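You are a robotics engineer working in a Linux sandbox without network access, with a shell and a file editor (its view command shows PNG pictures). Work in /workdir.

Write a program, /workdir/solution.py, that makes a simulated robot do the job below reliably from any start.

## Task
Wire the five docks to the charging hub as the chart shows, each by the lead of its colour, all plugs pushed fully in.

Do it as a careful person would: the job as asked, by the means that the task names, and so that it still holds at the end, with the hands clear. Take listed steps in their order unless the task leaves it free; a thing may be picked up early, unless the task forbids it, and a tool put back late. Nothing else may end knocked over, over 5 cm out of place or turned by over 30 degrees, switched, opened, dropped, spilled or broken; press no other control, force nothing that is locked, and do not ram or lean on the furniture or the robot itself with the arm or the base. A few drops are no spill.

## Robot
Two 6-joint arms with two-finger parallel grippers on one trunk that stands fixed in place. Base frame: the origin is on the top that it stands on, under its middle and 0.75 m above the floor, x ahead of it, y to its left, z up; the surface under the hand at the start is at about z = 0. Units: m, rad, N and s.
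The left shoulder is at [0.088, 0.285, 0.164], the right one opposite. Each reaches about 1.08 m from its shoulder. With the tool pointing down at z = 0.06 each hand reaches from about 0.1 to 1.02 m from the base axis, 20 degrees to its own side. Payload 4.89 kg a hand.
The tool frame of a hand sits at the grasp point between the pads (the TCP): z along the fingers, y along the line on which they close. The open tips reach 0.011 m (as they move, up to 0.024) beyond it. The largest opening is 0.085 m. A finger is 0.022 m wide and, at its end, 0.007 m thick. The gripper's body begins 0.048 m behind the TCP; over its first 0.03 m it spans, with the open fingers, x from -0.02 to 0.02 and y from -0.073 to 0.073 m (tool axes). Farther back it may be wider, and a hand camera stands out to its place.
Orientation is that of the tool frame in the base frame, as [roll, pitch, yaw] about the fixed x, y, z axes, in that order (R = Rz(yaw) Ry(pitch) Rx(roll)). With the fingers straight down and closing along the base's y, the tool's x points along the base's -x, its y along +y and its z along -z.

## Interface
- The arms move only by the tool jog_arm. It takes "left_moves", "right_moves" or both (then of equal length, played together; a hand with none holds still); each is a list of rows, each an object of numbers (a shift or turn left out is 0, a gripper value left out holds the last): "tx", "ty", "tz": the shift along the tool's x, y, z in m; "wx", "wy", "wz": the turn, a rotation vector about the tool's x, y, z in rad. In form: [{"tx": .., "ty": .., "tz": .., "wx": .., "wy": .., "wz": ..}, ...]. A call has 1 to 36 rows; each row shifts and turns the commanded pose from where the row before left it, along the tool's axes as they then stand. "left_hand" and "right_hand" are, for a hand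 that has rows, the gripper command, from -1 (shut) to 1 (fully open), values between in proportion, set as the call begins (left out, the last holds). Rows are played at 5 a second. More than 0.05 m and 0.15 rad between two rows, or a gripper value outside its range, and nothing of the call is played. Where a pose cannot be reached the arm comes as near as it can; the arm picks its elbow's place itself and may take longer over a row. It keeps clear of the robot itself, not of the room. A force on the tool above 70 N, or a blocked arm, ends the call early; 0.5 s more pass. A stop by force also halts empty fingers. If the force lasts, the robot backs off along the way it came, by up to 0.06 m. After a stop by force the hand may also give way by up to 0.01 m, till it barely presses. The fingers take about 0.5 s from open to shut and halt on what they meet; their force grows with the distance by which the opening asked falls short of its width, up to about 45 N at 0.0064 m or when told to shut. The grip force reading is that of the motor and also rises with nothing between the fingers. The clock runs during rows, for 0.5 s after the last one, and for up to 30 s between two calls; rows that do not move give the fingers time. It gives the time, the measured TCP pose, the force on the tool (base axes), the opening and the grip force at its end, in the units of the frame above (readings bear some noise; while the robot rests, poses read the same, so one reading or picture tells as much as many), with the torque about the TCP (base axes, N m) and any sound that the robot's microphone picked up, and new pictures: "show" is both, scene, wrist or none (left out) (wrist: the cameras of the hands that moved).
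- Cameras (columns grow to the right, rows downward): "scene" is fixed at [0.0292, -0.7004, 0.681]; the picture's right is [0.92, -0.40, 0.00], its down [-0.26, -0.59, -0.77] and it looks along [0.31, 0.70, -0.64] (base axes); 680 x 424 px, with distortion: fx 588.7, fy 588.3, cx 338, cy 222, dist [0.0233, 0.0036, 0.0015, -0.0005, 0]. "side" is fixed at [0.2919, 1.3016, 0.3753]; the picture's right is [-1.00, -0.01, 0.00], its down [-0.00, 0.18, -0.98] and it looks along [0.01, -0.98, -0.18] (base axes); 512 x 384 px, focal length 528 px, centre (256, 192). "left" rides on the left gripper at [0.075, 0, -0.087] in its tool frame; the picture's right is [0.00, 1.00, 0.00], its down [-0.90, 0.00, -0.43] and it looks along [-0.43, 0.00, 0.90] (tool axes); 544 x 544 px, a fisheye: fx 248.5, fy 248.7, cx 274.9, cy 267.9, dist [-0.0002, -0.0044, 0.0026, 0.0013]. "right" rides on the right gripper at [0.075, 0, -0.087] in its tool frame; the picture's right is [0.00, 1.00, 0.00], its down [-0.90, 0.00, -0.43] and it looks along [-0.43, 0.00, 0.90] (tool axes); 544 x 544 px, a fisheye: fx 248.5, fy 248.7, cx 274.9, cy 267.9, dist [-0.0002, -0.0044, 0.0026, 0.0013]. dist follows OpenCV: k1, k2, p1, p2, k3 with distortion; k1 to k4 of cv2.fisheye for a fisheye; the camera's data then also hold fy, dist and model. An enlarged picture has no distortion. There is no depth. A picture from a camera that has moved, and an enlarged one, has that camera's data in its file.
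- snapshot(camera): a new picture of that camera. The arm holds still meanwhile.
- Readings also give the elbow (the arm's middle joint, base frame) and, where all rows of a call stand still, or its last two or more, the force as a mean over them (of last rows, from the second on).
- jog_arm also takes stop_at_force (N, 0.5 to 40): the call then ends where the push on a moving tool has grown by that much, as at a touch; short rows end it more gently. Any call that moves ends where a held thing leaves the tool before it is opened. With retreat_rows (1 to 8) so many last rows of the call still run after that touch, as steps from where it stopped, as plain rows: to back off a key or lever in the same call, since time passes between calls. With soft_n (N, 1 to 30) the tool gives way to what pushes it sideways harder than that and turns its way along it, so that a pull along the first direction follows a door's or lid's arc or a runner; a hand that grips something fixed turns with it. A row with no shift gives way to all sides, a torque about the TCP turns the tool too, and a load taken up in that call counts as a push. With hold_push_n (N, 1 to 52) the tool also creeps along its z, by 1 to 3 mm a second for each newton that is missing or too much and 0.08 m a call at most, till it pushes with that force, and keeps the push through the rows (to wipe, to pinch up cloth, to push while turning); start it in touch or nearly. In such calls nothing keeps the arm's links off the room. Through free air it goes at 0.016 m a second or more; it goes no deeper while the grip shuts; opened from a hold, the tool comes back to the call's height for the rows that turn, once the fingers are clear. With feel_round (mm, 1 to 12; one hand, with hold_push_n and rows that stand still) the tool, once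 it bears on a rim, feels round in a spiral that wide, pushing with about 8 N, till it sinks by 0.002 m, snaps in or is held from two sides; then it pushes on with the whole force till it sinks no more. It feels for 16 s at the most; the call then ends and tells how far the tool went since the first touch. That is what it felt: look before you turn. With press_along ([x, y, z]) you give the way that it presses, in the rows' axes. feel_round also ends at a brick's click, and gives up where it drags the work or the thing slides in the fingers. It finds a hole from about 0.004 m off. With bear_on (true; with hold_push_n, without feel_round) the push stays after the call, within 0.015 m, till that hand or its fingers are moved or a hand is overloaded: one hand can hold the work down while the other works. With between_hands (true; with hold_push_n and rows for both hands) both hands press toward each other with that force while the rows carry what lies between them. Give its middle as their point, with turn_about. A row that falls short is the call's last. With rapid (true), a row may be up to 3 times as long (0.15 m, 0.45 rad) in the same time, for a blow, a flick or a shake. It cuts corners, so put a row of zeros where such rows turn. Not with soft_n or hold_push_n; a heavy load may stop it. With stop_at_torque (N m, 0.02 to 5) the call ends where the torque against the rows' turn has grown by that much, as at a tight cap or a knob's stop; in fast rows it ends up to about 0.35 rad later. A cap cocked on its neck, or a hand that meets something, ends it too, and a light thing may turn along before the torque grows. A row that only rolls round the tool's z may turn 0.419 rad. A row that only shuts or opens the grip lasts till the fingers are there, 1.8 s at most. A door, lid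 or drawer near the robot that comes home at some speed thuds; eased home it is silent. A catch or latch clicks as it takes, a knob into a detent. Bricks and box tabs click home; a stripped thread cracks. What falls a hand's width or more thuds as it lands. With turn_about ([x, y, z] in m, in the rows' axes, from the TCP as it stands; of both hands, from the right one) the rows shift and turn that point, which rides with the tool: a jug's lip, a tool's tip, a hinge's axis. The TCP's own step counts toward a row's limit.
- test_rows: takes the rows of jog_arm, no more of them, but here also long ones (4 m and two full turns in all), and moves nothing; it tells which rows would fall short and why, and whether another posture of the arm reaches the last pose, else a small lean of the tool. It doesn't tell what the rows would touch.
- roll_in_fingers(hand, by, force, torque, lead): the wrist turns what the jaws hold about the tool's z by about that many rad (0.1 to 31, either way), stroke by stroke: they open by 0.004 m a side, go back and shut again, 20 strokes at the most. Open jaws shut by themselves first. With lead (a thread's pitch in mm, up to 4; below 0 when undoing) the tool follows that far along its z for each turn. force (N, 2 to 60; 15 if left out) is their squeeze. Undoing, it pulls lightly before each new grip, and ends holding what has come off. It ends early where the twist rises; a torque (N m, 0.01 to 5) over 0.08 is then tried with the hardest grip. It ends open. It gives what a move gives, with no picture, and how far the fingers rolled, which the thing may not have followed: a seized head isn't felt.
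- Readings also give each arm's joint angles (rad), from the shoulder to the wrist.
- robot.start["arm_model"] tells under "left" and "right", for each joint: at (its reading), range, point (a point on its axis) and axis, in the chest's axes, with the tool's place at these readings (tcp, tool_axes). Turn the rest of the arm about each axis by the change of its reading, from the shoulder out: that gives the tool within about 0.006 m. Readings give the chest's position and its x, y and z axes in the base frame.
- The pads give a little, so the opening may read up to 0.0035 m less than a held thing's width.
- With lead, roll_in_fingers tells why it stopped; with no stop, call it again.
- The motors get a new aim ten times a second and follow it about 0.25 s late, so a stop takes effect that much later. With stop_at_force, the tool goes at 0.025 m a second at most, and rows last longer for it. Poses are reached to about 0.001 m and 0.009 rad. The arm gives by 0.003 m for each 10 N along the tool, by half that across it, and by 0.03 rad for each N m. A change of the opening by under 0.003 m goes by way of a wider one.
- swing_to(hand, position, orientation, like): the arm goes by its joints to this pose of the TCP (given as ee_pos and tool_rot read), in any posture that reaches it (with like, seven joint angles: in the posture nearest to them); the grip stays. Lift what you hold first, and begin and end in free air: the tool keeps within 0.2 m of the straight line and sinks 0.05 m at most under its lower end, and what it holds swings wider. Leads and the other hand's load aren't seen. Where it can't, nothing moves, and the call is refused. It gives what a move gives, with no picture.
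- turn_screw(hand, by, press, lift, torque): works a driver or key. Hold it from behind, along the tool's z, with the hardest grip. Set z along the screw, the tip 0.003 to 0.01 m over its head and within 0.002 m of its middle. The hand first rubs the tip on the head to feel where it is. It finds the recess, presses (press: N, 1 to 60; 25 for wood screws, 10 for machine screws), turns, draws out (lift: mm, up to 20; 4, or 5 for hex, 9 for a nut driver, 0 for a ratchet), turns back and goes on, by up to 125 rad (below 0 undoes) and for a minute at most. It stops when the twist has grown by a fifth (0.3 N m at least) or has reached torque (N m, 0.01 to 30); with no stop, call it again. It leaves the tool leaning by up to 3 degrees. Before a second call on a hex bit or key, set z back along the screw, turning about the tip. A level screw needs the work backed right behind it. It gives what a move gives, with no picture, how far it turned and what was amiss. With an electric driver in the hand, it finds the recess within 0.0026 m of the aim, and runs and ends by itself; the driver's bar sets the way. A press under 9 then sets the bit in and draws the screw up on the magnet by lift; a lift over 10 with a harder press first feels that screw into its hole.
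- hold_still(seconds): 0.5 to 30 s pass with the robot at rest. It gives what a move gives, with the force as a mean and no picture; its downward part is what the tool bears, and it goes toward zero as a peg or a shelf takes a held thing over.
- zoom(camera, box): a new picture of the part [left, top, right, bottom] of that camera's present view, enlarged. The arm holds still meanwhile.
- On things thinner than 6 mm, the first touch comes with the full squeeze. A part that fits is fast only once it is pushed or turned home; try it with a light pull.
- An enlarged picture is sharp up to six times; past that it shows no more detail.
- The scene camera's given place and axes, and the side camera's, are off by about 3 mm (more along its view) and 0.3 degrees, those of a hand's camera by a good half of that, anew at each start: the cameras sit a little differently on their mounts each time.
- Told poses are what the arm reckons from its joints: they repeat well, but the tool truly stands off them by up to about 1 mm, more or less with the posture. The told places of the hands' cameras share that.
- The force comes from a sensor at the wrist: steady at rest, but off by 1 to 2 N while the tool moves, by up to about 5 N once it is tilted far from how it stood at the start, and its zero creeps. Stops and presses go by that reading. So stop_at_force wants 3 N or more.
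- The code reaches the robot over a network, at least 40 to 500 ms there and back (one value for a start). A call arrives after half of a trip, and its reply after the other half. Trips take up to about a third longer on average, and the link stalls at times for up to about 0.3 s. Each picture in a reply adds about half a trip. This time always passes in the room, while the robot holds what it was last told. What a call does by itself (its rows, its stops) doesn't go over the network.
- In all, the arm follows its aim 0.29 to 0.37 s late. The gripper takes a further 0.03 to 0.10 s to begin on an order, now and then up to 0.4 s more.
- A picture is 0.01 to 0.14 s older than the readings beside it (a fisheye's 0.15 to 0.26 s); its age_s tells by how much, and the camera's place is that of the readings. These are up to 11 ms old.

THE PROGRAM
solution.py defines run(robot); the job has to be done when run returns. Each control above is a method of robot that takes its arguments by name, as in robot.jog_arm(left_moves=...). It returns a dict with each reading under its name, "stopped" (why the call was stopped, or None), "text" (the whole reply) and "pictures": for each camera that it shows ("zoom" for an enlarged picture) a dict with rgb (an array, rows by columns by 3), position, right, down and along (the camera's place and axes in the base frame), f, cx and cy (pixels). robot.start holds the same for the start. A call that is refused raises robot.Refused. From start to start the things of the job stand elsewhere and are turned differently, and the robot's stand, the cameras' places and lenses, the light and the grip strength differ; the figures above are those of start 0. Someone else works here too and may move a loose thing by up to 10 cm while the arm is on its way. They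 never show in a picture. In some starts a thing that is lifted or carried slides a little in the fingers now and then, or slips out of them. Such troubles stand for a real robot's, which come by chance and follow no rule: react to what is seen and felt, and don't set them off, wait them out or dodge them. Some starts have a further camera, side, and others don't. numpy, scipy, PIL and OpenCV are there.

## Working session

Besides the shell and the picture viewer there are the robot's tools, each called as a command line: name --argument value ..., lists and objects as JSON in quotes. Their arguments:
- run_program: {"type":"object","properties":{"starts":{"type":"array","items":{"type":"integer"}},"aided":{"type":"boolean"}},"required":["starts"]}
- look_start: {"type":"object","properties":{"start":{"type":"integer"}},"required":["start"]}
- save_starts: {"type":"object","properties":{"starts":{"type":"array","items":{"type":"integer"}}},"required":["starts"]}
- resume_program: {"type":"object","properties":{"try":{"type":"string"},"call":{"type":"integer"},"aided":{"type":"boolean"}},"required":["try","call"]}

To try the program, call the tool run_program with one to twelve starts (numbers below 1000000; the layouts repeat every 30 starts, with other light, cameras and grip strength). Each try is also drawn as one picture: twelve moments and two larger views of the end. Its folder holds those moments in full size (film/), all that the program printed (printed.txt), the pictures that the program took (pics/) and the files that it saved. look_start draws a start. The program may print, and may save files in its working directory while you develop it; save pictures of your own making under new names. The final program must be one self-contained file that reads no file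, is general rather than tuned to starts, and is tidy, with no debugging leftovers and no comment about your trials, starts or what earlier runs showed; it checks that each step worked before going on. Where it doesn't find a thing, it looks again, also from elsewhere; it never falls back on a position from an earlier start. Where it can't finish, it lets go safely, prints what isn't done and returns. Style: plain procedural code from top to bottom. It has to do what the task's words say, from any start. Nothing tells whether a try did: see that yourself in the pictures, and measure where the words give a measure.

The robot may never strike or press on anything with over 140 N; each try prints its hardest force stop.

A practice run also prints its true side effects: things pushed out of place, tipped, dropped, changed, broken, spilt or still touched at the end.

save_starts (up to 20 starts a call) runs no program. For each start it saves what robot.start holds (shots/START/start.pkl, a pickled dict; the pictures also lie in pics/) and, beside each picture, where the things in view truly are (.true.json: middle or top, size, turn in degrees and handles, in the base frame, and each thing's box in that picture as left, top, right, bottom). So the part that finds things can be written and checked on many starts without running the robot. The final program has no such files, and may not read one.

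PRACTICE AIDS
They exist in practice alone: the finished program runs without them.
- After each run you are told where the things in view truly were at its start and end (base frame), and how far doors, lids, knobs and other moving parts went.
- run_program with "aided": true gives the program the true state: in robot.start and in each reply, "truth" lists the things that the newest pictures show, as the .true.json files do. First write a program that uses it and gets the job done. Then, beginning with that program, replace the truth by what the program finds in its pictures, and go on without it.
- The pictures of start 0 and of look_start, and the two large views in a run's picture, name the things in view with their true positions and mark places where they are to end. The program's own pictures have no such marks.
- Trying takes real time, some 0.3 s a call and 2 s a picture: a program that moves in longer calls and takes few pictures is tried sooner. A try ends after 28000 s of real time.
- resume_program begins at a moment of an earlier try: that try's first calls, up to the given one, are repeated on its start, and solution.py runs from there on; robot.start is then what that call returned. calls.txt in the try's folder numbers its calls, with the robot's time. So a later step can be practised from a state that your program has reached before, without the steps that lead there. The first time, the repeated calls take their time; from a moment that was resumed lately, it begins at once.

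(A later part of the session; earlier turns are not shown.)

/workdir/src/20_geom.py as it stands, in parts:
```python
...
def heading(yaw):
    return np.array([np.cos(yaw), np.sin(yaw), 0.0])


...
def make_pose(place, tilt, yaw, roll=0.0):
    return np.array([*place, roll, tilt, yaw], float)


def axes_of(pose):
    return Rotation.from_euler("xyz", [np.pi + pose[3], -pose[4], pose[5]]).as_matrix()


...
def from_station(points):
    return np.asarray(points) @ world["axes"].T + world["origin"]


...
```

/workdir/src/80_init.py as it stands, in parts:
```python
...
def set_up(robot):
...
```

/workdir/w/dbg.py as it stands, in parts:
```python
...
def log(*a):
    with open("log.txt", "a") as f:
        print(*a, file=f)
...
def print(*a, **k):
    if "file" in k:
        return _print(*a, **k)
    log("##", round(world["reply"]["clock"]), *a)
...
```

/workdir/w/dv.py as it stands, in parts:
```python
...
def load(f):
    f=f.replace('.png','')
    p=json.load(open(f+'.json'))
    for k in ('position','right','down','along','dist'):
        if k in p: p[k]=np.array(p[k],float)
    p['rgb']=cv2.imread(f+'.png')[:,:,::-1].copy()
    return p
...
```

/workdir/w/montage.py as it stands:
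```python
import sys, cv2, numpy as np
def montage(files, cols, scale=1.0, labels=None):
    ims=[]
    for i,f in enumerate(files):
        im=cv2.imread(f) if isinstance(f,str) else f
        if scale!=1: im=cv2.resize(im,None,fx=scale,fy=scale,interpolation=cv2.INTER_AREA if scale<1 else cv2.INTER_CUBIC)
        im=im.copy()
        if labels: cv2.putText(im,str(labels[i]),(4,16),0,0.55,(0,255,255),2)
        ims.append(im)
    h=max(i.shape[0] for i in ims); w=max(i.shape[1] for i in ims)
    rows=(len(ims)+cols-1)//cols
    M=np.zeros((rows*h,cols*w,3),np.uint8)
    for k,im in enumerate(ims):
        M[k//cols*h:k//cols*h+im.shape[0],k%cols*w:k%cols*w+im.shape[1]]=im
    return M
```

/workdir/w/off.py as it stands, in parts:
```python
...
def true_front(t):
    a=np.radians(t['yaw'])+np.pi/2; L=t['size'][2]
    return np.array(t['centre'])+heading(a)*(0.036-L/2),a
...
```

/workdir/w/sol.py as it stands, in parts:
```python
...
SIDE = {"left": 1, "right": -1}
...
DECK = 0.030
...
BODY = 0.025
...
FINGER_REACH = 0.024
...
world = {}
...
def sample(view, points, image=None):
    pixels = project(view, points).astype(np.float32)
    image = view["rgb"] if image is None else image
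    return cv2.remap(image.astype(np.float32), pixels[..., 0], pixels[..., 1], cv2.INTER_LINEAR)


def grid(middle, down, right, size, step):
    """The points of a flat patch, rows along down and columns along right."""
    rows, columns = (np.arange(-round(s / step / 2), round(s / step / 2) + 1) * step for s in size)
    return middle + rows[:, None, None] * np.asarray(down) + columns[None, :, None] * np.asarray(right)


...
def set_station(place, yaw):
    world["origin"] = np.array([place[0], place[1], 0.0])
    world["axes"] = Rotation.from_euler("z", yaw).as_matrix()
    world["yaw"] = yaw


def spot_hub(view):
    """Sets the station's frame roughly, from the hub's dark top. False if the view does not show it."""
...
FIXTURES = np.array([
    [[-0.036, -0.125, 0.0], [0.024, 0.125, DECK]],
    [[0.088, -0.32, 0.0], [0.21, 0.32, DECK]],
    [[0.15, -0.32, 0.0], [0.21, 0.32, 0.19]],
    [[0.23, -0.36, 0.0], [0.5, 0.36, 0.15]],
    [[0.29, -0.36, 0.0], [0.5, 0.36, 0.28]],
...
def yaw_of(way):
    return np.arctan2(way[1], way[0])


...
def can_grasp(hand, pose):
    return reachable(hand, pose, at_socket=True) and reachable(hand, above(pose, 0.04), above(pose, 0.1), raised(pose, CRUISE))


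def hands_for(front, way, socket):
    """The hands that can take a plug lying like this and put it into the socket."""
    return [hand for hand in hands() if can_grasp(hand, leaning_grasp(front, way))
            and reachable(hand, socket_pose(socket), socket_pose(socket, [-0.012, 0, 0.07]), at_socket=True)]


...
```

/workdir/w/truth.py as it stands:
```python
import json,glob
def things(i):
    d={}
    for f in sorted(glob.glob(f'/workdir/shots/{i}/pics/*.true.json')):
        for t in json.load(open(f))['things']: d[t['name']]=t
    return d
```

View /workdir/w/m.png

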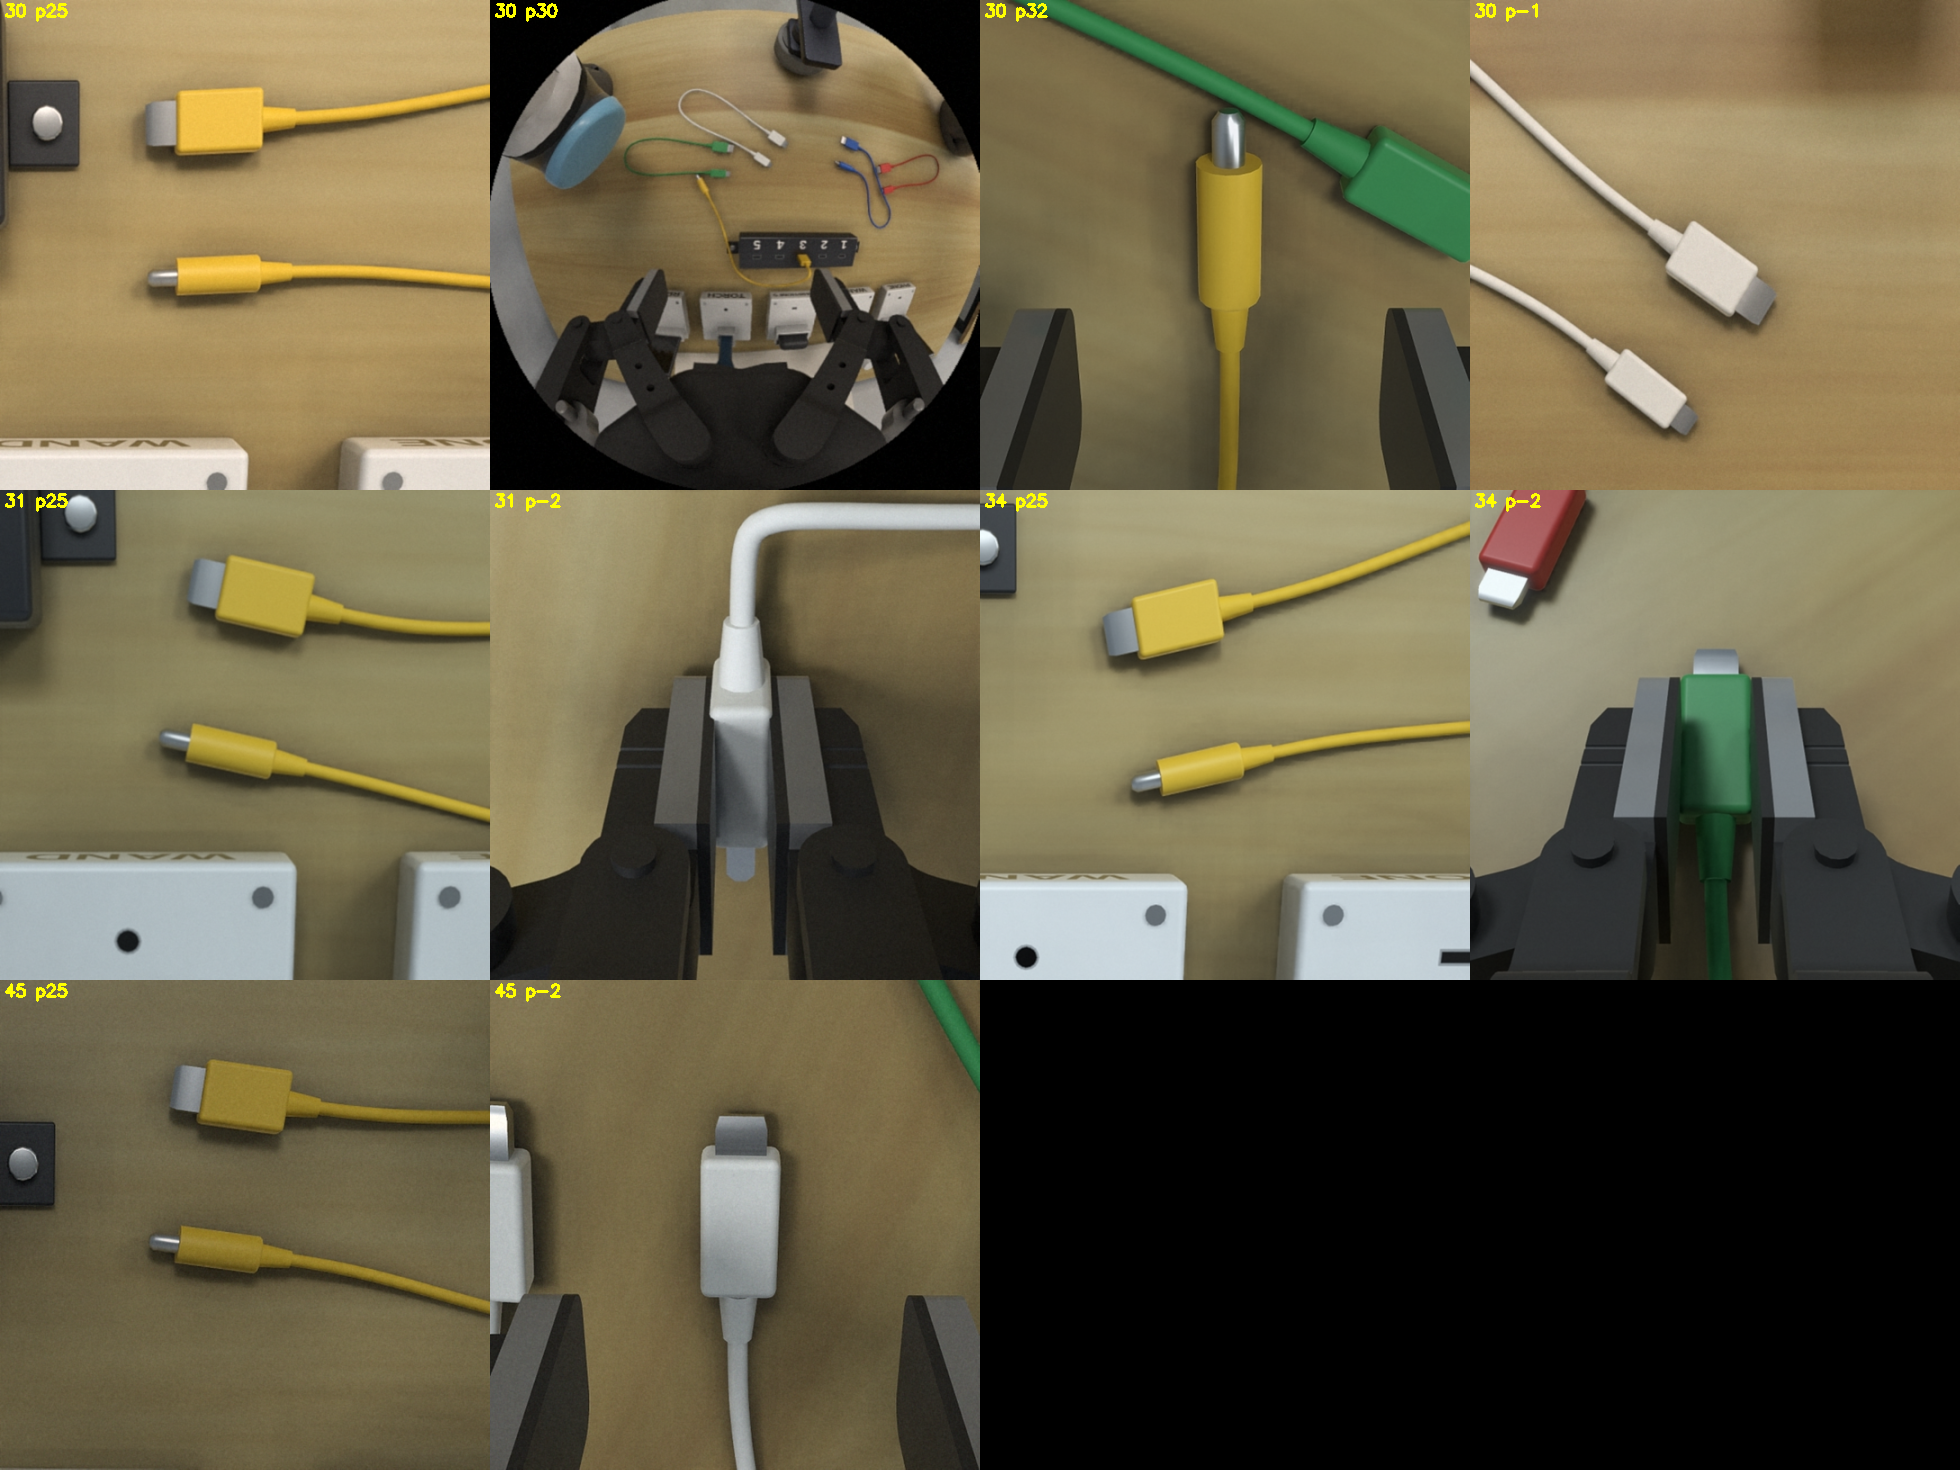

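```bash
cd /workdir; cat src/50_station.py | head -60; cd w; python3 - <<'E'
from truth import things
import numpy as np
for i in range(30):
    T=things(i)
    hub=[t for n,t in T.items() if 'hub' in n and 'port' not in n]
    s=f"{i:2d} "
    for c in ('yellow','blue','red','green','white'):
        for k in ('wide','small'):
            t=T.get(f'{c} {k} plug')
            s+= f"{c[0]}{k[0]}({t['centre'][0]:.2f},{t['centre'][1]:.2f},{(t['yaw']+270)%360-180:.0f}) " if t else f"{c[0]}{k[0]}(?) "
    print(s)
print(list(T))
E
```

```text
# ---------------------------------------------------------------- the hub and the docks

def top_view(view, middle, size, step):
    """A level patch as the robot faces it: its points, and the picture laid onto them."""
    points = grid(np.asarray(middle, float), -world["axes"][:, 0], -world["axes"][:, 1], size, step)
    return points, sample(view, points)


def box_shape(size, step, length, width, turn=0.0):
    """A soft-edged rectangle in the middle of a patch, its length across the columns."""
    down, right = grid(np.zeros(2), [1, 0], [0, 1], size, step).transpose(2, 0, 1)
    along, across = right * np.cos(turn) - down * np.sin(turn), right * np.sin(turn) + down * np.cos(turn)
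    inside = np.minimum(length / 2 - abs(along), width / 2 - abs(across))
    return np.clip(inside / step + 0.5, 0, 1).astype(np.float32)


def disc_shape(size, step, diameter):
    radius = np.linalg.norm(grid(np.zeros(2), [1, 0], [0, 1], size, step), axis=2)
    return np.clip((diameter / 2 - radius) / step + 0.5, 0, 1).astype(np.float32)


def likeness(image, pattern, noise):
    """Normalised correlation of a pattern centred on each pixel; contrast under the noise counts little."""
    image, pattern = image.astype(np.float32), (pattern - pattern.mean()).astype(np.float32)
    mean, square = (cv2.blur(part, pattern.shape[::-1]) for part in (image, image * image))
    spread = np.sqrt(np.maximum(square - mean * mean, 0) + noise ** 2)
    return cv2.filter2D(image, -1, pattern / pattern.size / pattern.std()) / spread


def peak(score):
    """Row and column of the highest score, between the pixels, and that score."""
    row, column = np.unravel_index(np.argmax(score[1:-1, 1:-1]), np.subtract(score.shape, 2))
    near = score[row:row + 3, column:column + 3]
    offsets = [np.clip((a - c) / min(2 * (a - 2 * b + c), -1e-9), -0.5, 0.5) for a, b, c in (near[:, 1], near[1])]
    return row + 1 + offsets[0], column + 1 + offsets[1], float(near[1, 1])


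def set_station(place, yaw):
    world["origin"] = np.array([place[0], place[1], 0.0])
    world["axes"] = Rotation.from_euler("z", yaw).as_matrix()
    world["yaw"] = yaw


def spot_hub(view):
    """Sets the station's frame roughly, from the hub's dark top. False if the view does not show it."""
    set_station([0, 0], 0.0)
    step, size = 0.002, (0.12, 0.28)
    points, image = top_view(view, [0.33, 0.0, DECK], (0.5, 0.8), step)
    grey = image.mean(axis=2)
    dark = np.clip((0.7 - grey / np.median(grey)) / 0.25, 0, 1)
    fits = [(*peak(likeness(dark, box_shape(size, step, 0.215, 0.06, yaw), 0.1)), yaw)
            for yaw in np.arange(-0.4, 0.41, 0.01)]
    row, column, score, yaw = max(fits, key=lambda fit: fit[2])
    set_station(grid_point(points, row, column) + 0.006 * heading(yaw), yaw)
    return score > 0.7


def spot_docks(view):
    """The rough places of the five sockets, dark spots on white, from left to right; or None."""
    step, size = 0.001, (0.036, 0.036)
 0 yw(0.37,0.17,-88) ys(0.41,0.18,-88) bw(0.17,0.09,-106) bs(0.21,0.08,-106) rw(0.20,0.17,-73) rs(0.25,0.18,-73) gw(0.19,-0.14,85) gs(0.23,-0.15,85) ww(0.17,-0.05,57) ws(0.21,-0.07,57) 
 1 yw(0.39,0.08,-102) ys(0.43,0.07,-102) bw(0.19,0.01,-73) bs(0.23,0.02,-73) rw(0.24,0.13,-123) rs(0.28,0.11,-123) gw(0.18,-0.32,104) gs(0.22,-0.31,104) ww(0.26,-0.24,97) ws(0.30,-0.24,97) 
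 2 yw(0.38,0.19,-84) ys(0.43,0.19,-84) bw(0.24,0.05,-72) bs(0.28,0.07,-72) rw(0.23,0.17,-77) rs(0.27,0.18,-77) gw(0.22,-0.23,80) gs(0.26,-0.24,80) ww(0.21,-0.13,116) ws(0.25,-0.11,116) 
 3 yw(0.37,0.16,-101) ys(0.41,0.15,-101) bw(0.23,0.07,-108) bs(0.27,0.06,-108) rw(0.12,0.10,-95) rs(0.17,0.10,-95) gw(0.18,-0.17,94) gs(0.22,-0.17,94) ww(0.27,-0.21,123) ws(0.31,-0.18,123) 
 4 yw(0.34,0.18,-78) ys(0.38,0.19,-78) bw(0.20,0.11,-65) bs(0.24,0.13,-65) rw(0.07,0.07,-51) rs(0.10,0.09,-51) gw(0.15,-0.08,77) gs(0.19,-0.09,77) ww(0.23,-0.18,87) ws(0.27,-0.18,87) 
 5 yw(0.33,0.19,-94) ys(0.38,0.18,-94) bw(0.23,0.08,-105) bs(0.28,0.07,-105) rw(0.10,0.05,-91) rs(0.15,0.05,-91) gw(0.20,-0.12,55) gs(0.24,-0.15,55) ww(0.39,-0.27,77) ws(0.43,-0.29,77) 
 6 yw(0.39,0.11,-93) ys(0.44,0.11,-93) bw(0.31,0.11,-91) bs(0.35,0.11,-92) rw(0.19,0.00,-93) rs(0.23,-0.00,-94) gw(0.16,-0.20,107) gs(0.20,-0.19,107) ww(0.33,-0.30,62) ws(0.36,-0.32,62) 
 7 yw(0.32,0.17,-87) ys(0.36,0.17,-87) bw(0.17,0.02,-61) bs(0.21,0.04,-61) rw(0.09,0.07,-57) rs(0.13,0.09,-57) gw(0.20,-0.18,90) gs(0.24,-0.18,90) ww(0.26,-0.27,90) ws(0.30,-0.27,90) 
 8 yw(0.38,0.12,-83) ys(0.42,0.12,-83) bw(0.20,0.01,-79) bs(0.24,0.02,-79) rw(0.17,0.11,-111) rs(0.21,0.09,-111) gw(0.21,-0.19,98) gs(0.25,-0.18,98) ww(0.34,-0.32,105) ws(0.39,-0.31,105) 
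 9 yw(0.28,0.18,-95) ys(0.33,0.18,-95) bw(0.17,0.09,-64) bs(0.21,0.11,-64) rw(0.17,0.18,-87) rs(0.21,0.18,-88) gw(0.16,-0.10,130) gs(0.19,-0.08,130) ww(0.29,-0.24,114) ws(0.33,-0.22,114) 
10 yw(0.34,0.18,-108) ys(0.38,0.17,-108) bw(0.22,0.07,-95) bs(0.26,0.07,-95) rw(0.10,0.10,-85) rs(0.15,0.11,-85) gw(0.13,-0.14,62) gs(0.17,-0.16,62) ww(0.30,-0.24,126) ws(0.34,-0.22,126) 
11 yw(0.28,0.23,-84) ys(0.32,0.23,-84) bw(0.17,0.09,-81) bs(0.21,0.10,-81) rw(0.13,0.18,-117) rs(0.17,0.17,-117) gw(0.20,-0.09,110) gs(0.24,-0.07,110) ww(0.15,-0.15,86) ws(0.19,-0.16,86) 
12 yw(0.30,0.18,-63) ys(0.34,0.20,-63) bw(0.18,0.13,-88) bs(0.21,0.12,-89) rw(0.08,0.14,74) rs(0.11,0.15,104) gw(0.15,-0.22,107) gs(0.20,-0.21,107) ww(0.31,-0.19,91) ws(0.35,-0.19,91) 
13 yw(0.33,0.19,-88) ys(0.38,0.19,-89) bw(0.21,0.08,-74) bs(0.25,0.09,-74) rw(0.12,0.08,-59) rs(0.15,0.11,-59) gw(0.17,-0.24,95) gs(0.21,-0.24,95) ww(0.31,-0.20,97) ws(0.35,-0.20,98) 
14 yw(0.39,0.14,-93) ys(0.43,0.14,-93) bw(0.25,0.06,-94) bs(0.29,0.06,-94) rw(0.12,0.06,-81) rs(0.16,0.07,-81) gw(0.16,-0.14,123) gs(0.20,-0.11,124) ww(0.26,-0.19,58) ws(0.30,-0.21,58) 
15 yw(0.25,0.19,-97) ys(0.29,0.18,-97) bw(0.13,0.08,-84) bs(0.17,0.08,-84) rw(0.02,0.12,-105) rs(0.06,0.11,-105) gw(0.18,-0.14,105) gs(0.22,-0.12,105) ww(0.09,-0.14,113) ws(0.13,-0.12,113) 
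16 yw(0.36,0.22,-92) ys(0.41,0.22,-92) bw(0.22,0.14,-122) bs(0.26,0.11,-122) rw(0.24,0.28,-111) rs(0.28,0.26,-113) gw(0.15,-0.15,71) gs(0.20,-0.16,72) ww(0.34,-0.15,108) ws(0.38,-0.14,108) 
17 yw(0.37,0.09,-84) ys(0.42,0.10,-84) bw(0.19,-0.01,-57) bs(0.23,0.01,-57) rw(0.22,0.14,-93) rs(0.26,0.14,-93) gw(0.11,-0.19,125) gs(0.14,-0.16,125) ww(0.38,-0.30,87) ws(0.43,-0.31,87) 
18 yw(0.32,0.17,-89) ys(0.36,0.17,-86) bw(0.13,0.10,-71) bs(0.17,0.11,-71) rw(0.22,0.17,-121) rs(0.26,0.14,-122) gw(0.11,-0.14,111) gs(0.15,-0.13,111) ww(0.29,-0.19,103) ws(0.33,-0.18,104) 
19 yw(0.38,0.21,-99) ys(0.42,0.20,-99) bw(0.21,0.09,-94) bs(0.26,0.09,-92) rw(0.15,0.19,-106) rs(0.20,0.19,-105) gw(0.24,-0.11,117) gs(0.28,-0.09,117) ww(0.39,-0.21,76) ws(0.43,-0.22,76) 
20 yw(0.38,0.15,-99) ys(0.42,0.14,-99) bw(0.20,0.06,-90) bs(0.24,0.06,-90) rw(0.10,0.04,-60) rs(0.13,0.06,-60) gw(0.10,-0.12,65) gs(0.14,-0.14,65) ww(0.31,-0.24,116) ws(0.35,-0.23,116) 
21 yw(0.35,0.19,-121) ys(0.38,0.17,-121) bw(0.20,0.13,-110) bs(0.24,0.12,-110) rw(0.08,0.07,-87) rs(0.13,0.07,-87) gw(0.17,-0.10,72) gs(0.21,-0.12,73) ww(0.28,-0.19,63) ws(0.32,-0.21,63) 
22 yw(0.39,0.18,-60) ys(0.43,0.20,-60) bw(0.24,0.12,-89) bs(0.28,0.12,-89) rw(0.22,0.20,-89) rs(0.26,0.20,-90) gw(0.20,-0.11,123) gs(0.23,-0.09,123) ww(0.30,-0.15,59) ws(0.34,-0.18,59) 
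23 yw(0.40,0.10,-94) ys(0.44,0.10,-94) bw(0.31,0.10,-89) bs(0.35,0.10,-89) rw(0.18,-0.01,-116) rs(0.22,-0.03,-116) gw(0.11,-0.24,122) gs(0.15,-0.22,122) ww(0.34,-0.31,59) ws(0.38,-0.33,59) 
24 yw(0.40,0.13,-102) ys(0.44,0.12,-102) bw(0.19,0.04,-116) bs(0.23,0.02,-116) rw(0.09,0.02,-80) rs(0.13,0.03,-81) gw(0.20,-0.21,97) gs(0.25,-0.21,97) ww(0.35,-0.28,77) ws(0.40,-0.29,77) 
25 yw(0.39,0.27,-93) ys(0.44,0.26,-93) bw(0.25,0.17,-71) bs(0.29,0.18,-72) rw(0.28,0.28,-84) rs(0.33,0.29,-84) gw(0.16,-0.04,65) gs(0.20,-0.06,65) ww(0.35,-0.12,82) ws(0.39,-0.13,82) 
26 yw(0.32,0.12,-103) ys(0.36,0.11,-103) bw(0.19,0.01,-105) bs(0.24,0.00,-106) rw(0.10,0.02,-62) rs(0.13,0.04,-62) gw(0.10,-0.18,110) gs(0.14,-0.16,110) ww(0.31,-0.29,61) ws(0.35,-0.32,61) 
27 yw(0.34,0.18,-91) ys(0.38,0.18,-91) bw(0.18,0.09,-65) bs(0.22,0.10,-62) rw(0.08,0.10,-72) rs(0.11,0.13,-65) gw(0.20,-0.14,109) gs(0.24,-0.13,109) ww(0.32,-0.23,90) ws(0.36,-0.23,90) 
28 yw(0.37,0.18,-81) ys(0.42,0.18,-81) bw(0.26,0.08,-98) bs(0.30,0.07,-99) rw(0.10,0.01,-88) rs(0.14,0.01,-88) gw(0.17,-0.18,118) gs(0.21,-0.17,124) ww(0.34,-0.22,68) ws(0.38,-0.24,69) 
29 yw(0.39,0.17,-93) ys(0.43,0.17,-93) bw(0.30,0.15,-90) bs(0.35,0.15,-90) rw(0.22,0.04,-128) rs(0.26,0.01,-128) gw(0.33,-0.33,87) gs(0.38,-0.33,87) ww(0.19,-0.13,76) ws(0.23,-0.14,76) 
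['red charging lead', 'red wide plug', 'red small plug', 'blue charging lead', 'blue wide plug', 'blue small plug', 'green charging lead', 'green wide plug', 'green small plug', 'yellow charging lead', 'yellow wide plug', 'yellow small plug', 'white charging lead', 'white wide plug', 'white small plug', 'docked torch']
```

```bash
cd /workdir/w; cat > t9.py <<'E'
from off import *
from truth import things
import pickle
class R: pass
def setup(i):
    r=R(); r.start=pickle.load(open(f'/workdir/shots/{i}/start.pkl','rb'))
    set_up(r); world['fixtures']=FIXTURES
    T=things(i)
    return T
def pose_lean(front,way,lean,about):
    p=make_pose([*(front-BODY/2*way)[:2],0.0015+0.011*abs(np.sin(lean))],lean,yaw_of(way)+about)
    p[:3]-=axes_of(p)@[0,0,FINGER_REACH]; return p
if __name__=="__main__":
  T=setup(0)
  import json
  print({n:t['centre'] for n,t in things(0).items() if 'plug' not in n})
  for f in sorted(glob.glob('/workdir/shots/0/pics/*.true.json')): print(json.load(open(f)).keys())
E
python3 t9.py
```

```text
{'red charging lead': [0.196, 0.275, 0.002], 'blue charging lead': [0.259, 0.153, 0.004], 'green charging lead': [0.204, -0.246, 0.002], 'yellow charging lead': [0.386, 0.278, 0.002], 'white charging lead': [0.137, -0.147, 0.002], 'docked torch': [0.548, -0.135, 0.088]}
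dict_keys(['time_s', 'things'])
dict_keys(['time_s', 'things'])
dict_keys(['time_s', 'things'])
dict_keys(['time_s', 'things'])
```

```bash
cd /workdir/w; cat > t9.py <<'E'
from off import *
from truth import things
import pickle
class R: pass
def setup(i):
    r=R(); r.start=pickle.load(open(f'/workdir/shots/{i}/start.pkl','rb'))
    set_up(r); world['fixtures']=FIXTURES
    T=things(i)
    c=T.get('docked torch')
    if c: set_station([c['centre'][0]-0.174,c['centre'][1]+0.135],0)
    else: return None
    return T
def pose_lean(mid,way,lean,about):
    p=make_pose([*mid[:2],0.0015+0.011*abs(np.sin(lean))],lean,yaw_of(way)+about)
    p[:3]-=axes_of(p)@[0,0,FINGER_REACH]; return p
def ok(mid,way,leans):
    return any(can_grasp(h,pose_lean(mid,way,np.radians(l),a)) for h in SIDE for a in (0,np.pi) for l in leans)
if __name__=="__main__":
  n=np.zeros(4,int)
  for i in range(30):
    T=setup(i)
    if T is None: print(i,'no hub'); continue
    s=f"{i} {world['origin'][:2]} "
    for c in ('yellow','blue','red','green','white'):
        f,a=true_front(T[c+' wide plug']); w=heading(a)
        sock={'place':from_station([0,0,DECK]),'kind':'wide'}
        if hands_for(f,w,sock): n[0]+=1; continue
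        if ok(f-0.0125*w,w,[0]): n[1]+=1; continue
        if ok(f-0.0125*w,w,[-20,20,-35,35]): n[2]+=1; s+=f" {c}:lean"; continue
        n[3]+=1
        g,b=true_front(T[c+' small plug'])
        s+=f" {c}:NO small={ok(g-0.0125*heading(b),heading(b),[0])}/{ok(g-0.0125*heading(b),heading(b),[-20,20,-35,35])} cable="+''.join('UL.'[0 if ok(f-d*w,w,[0]) else 1 if ok(f-d*w,w,[-20,20,-35,35]) else 2] for d in (0.06,0.09,0.12,0.15))
    print(s)
  print(n)
E
python3 t9.py
```

```text
0 [0.374 0.   ] 
1 no hub
2 no hub
3 no hub
4 no hub
5 no hub
6 no hub
7 [ 0.324 -0.05 ]  red:lean white:lean
8 no hub
9 no hub
10 no hub
11 no hub
12 [0.324 0.   ]  green:lean
13 [0.324 0.   ]  green:lean
14 no hub
15 no hub
16 [0.374 0.05 ]  red:lean
17 no hub
18 [0.324 0.   ] 
19 [0.374 0.   ]  red:lean
20 no hub
21 [0.324 0.   ]  red:NO small=True/False cable=UULL
22 no hub
23 no hub
24 [ 0.374 -0.05 ]  red:NO small=False/False cable=.UUU green:lean
25 [0.374 0.05 ]  green:lean
26 no hub
27 [0.324 0.   ] 
28 [ 0.374 -0.05 ]  red:NO small=False/False cable=.UUU
29 [ 0.374 -0.05 ] 
[20 34  8  3]
```

```bash
cd /workdir/w; python3 - <<'E'
s=open('t9.py').read()
s=s.replace("""    c=T.get('docked torch')
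    if c: set_station([c['centre'][0]-0.174,c['centre'][1]+0.135],0)
    else: return None
""","""    spot_hub(world['lens']['right']); o=world['origin']
    set_station([0.3738+0.05*round((o[0]-0.3738)/0.05),0.05*round(o[1]/0.05)],0)
""").replace("[-20,20,-35,35]","[-12,12,-24,24,-36,36]")
open('t9.py','w').write(s)
E
python3 t9.py
```

```text
0 [0.3738 0.    ] 
1 [ 0.2238 -0.4   ]  green:lean
2 [ 0.3738 -0.05  ]  green:lean
3 [ 0.2738 -0.3   ] 
4 [0.3738 0.    ]  red:lean
5 [0.2738 0.05  ]  red:lean
6 [ 0.1738 -0.4   ]  green:lean white:NO small=False/False cable=....
7 [ 0.3238 -0.05  ]  red:NO small=True/True cable=UUUL white:lean
8 [ 0.1738 -0.4   ]  white:NO small=False/False cable=....
9 [0.3738 0.35  ] 
10 [ 0.2238 -0.25  ] srcall:446: RuntimeWarning: divide by zero encountered in divide
srcall:446: RuntimeWarning: invalid value encountered in divide
Traceback (most recent call last):
  File "/workdir/w/t9.py", line 20, in <module>
    T=setup(i)
  File "/workdir/w/t9.py", line 10, in setup
    set_station([0.3738+0.05*round((o[0]-0.3738)/0.05),0.05*round(o[1]/0.05)],0)
                             ~~~~~^^^^^^^^^^^^^^^^^^^^
ValueError: cannot convert float NaN to integer
```

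```bash
cd /workdir/w; python3 - <<'E'
s=open('t9.py').read()
s=s.replace("""    spot_hub(world['lens']['right']); o=world['origin']
    set_station([0.3738+0.05*round((o[0]-0.3738)/0.05),0.05*round(o[1]/0.05)],0)
""","""    best=[]
    for x in (0.2738,0.3238,0.3738):
        for y in (0.05,0,-0.05,-0.1):
            sc=0
            for h in SIDE:
                v=world['lens'][h]
                g=sample(v,grid(np.array([x-0.006,y,DECK]),[1,0,0],[0,1,0],(0.05,0.205),0.003)).mean(axis=2)
                sc+=np.log(g+10).mean()
            best.append((sc,x,y))
    set_station(min(best)[1:],0)
""")
open('t9.py','w').write(s)
E
python3 t9.py
```

```text
0 [ 0.2738 -0.1   ] 
1 [ 0.2738 -0.05  ]  yellow:NO small=False/False cable=.... green:lean
2 [ 0.2738 -0.1   ]  green:lean
3 [ 0.2738 -0.1   ]  yellow:NO small=False/False cable=.LUU
4 [ 0.2738 -0.1   ]  red:lean
5 [0.2738 0.05  ]  red:lean
6 [0.2738 0.05  ]  yellow:NO small=False/False cable=.... green:lean
7 [ 0.3238 -0.05  ]  red:NO small=True/True cable=UUUL white:lean
8 [0.2738 0.05  ]  yellow:NO small=False/False cable=....
9 [ 0.2738 -0.1   ] 
10 [0.2738 0.05  ] 
11 [ 0.2738 -0.1   ]  red:lean
12 [0.2738 0.05  ]  green:lean
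13 [ 0.2738 -0.1   ]  green:lean
14 [ 0.3738 -0.05  ]  red:lean
15 [ 0.2738 -0.1   ] 
16 [ 0.3738 -0.1   ]  red:lean
17 [0.2738 0.05  ]  yellow:NO small=False/False cable=...L green:lean
18 [0.3238 0.    ] 
19 [ 0.2738 -0.05  ]  yellow:NO small=False/False cable=LLUU red:lean white:NO small=False/False cable=..LU
20 [ 0.2738 -0.1   ]  yellow:NO small=False/False cable=.LUU red:NO small=False/True cable=LUUU
21 [0.2738 0.05  ]  red:lean
22 [ 0.2738 -0.1   ]  yellow:lean
23 [ 0.3738 -0.1   ]  green:lean
24 [ 0.3738 -0.05  ]  red:NO small=False/False cable=LUUU green:lean
25 [0.3738 0.05  ]  green:lean
26 [0.3238 0.    ]  red:NO small=False/True cable=.LUU green:lean
27 [0.2738 0.    ] 
28 [ 0.2738 -0.1   ]  yellow:NO small=False/False cable=LUUU red:NO small=False/False cable=LUUU
29 [0.2738 0.05  ]  yellow:NO small=False/False cable=....
[31 85 19 15]
```

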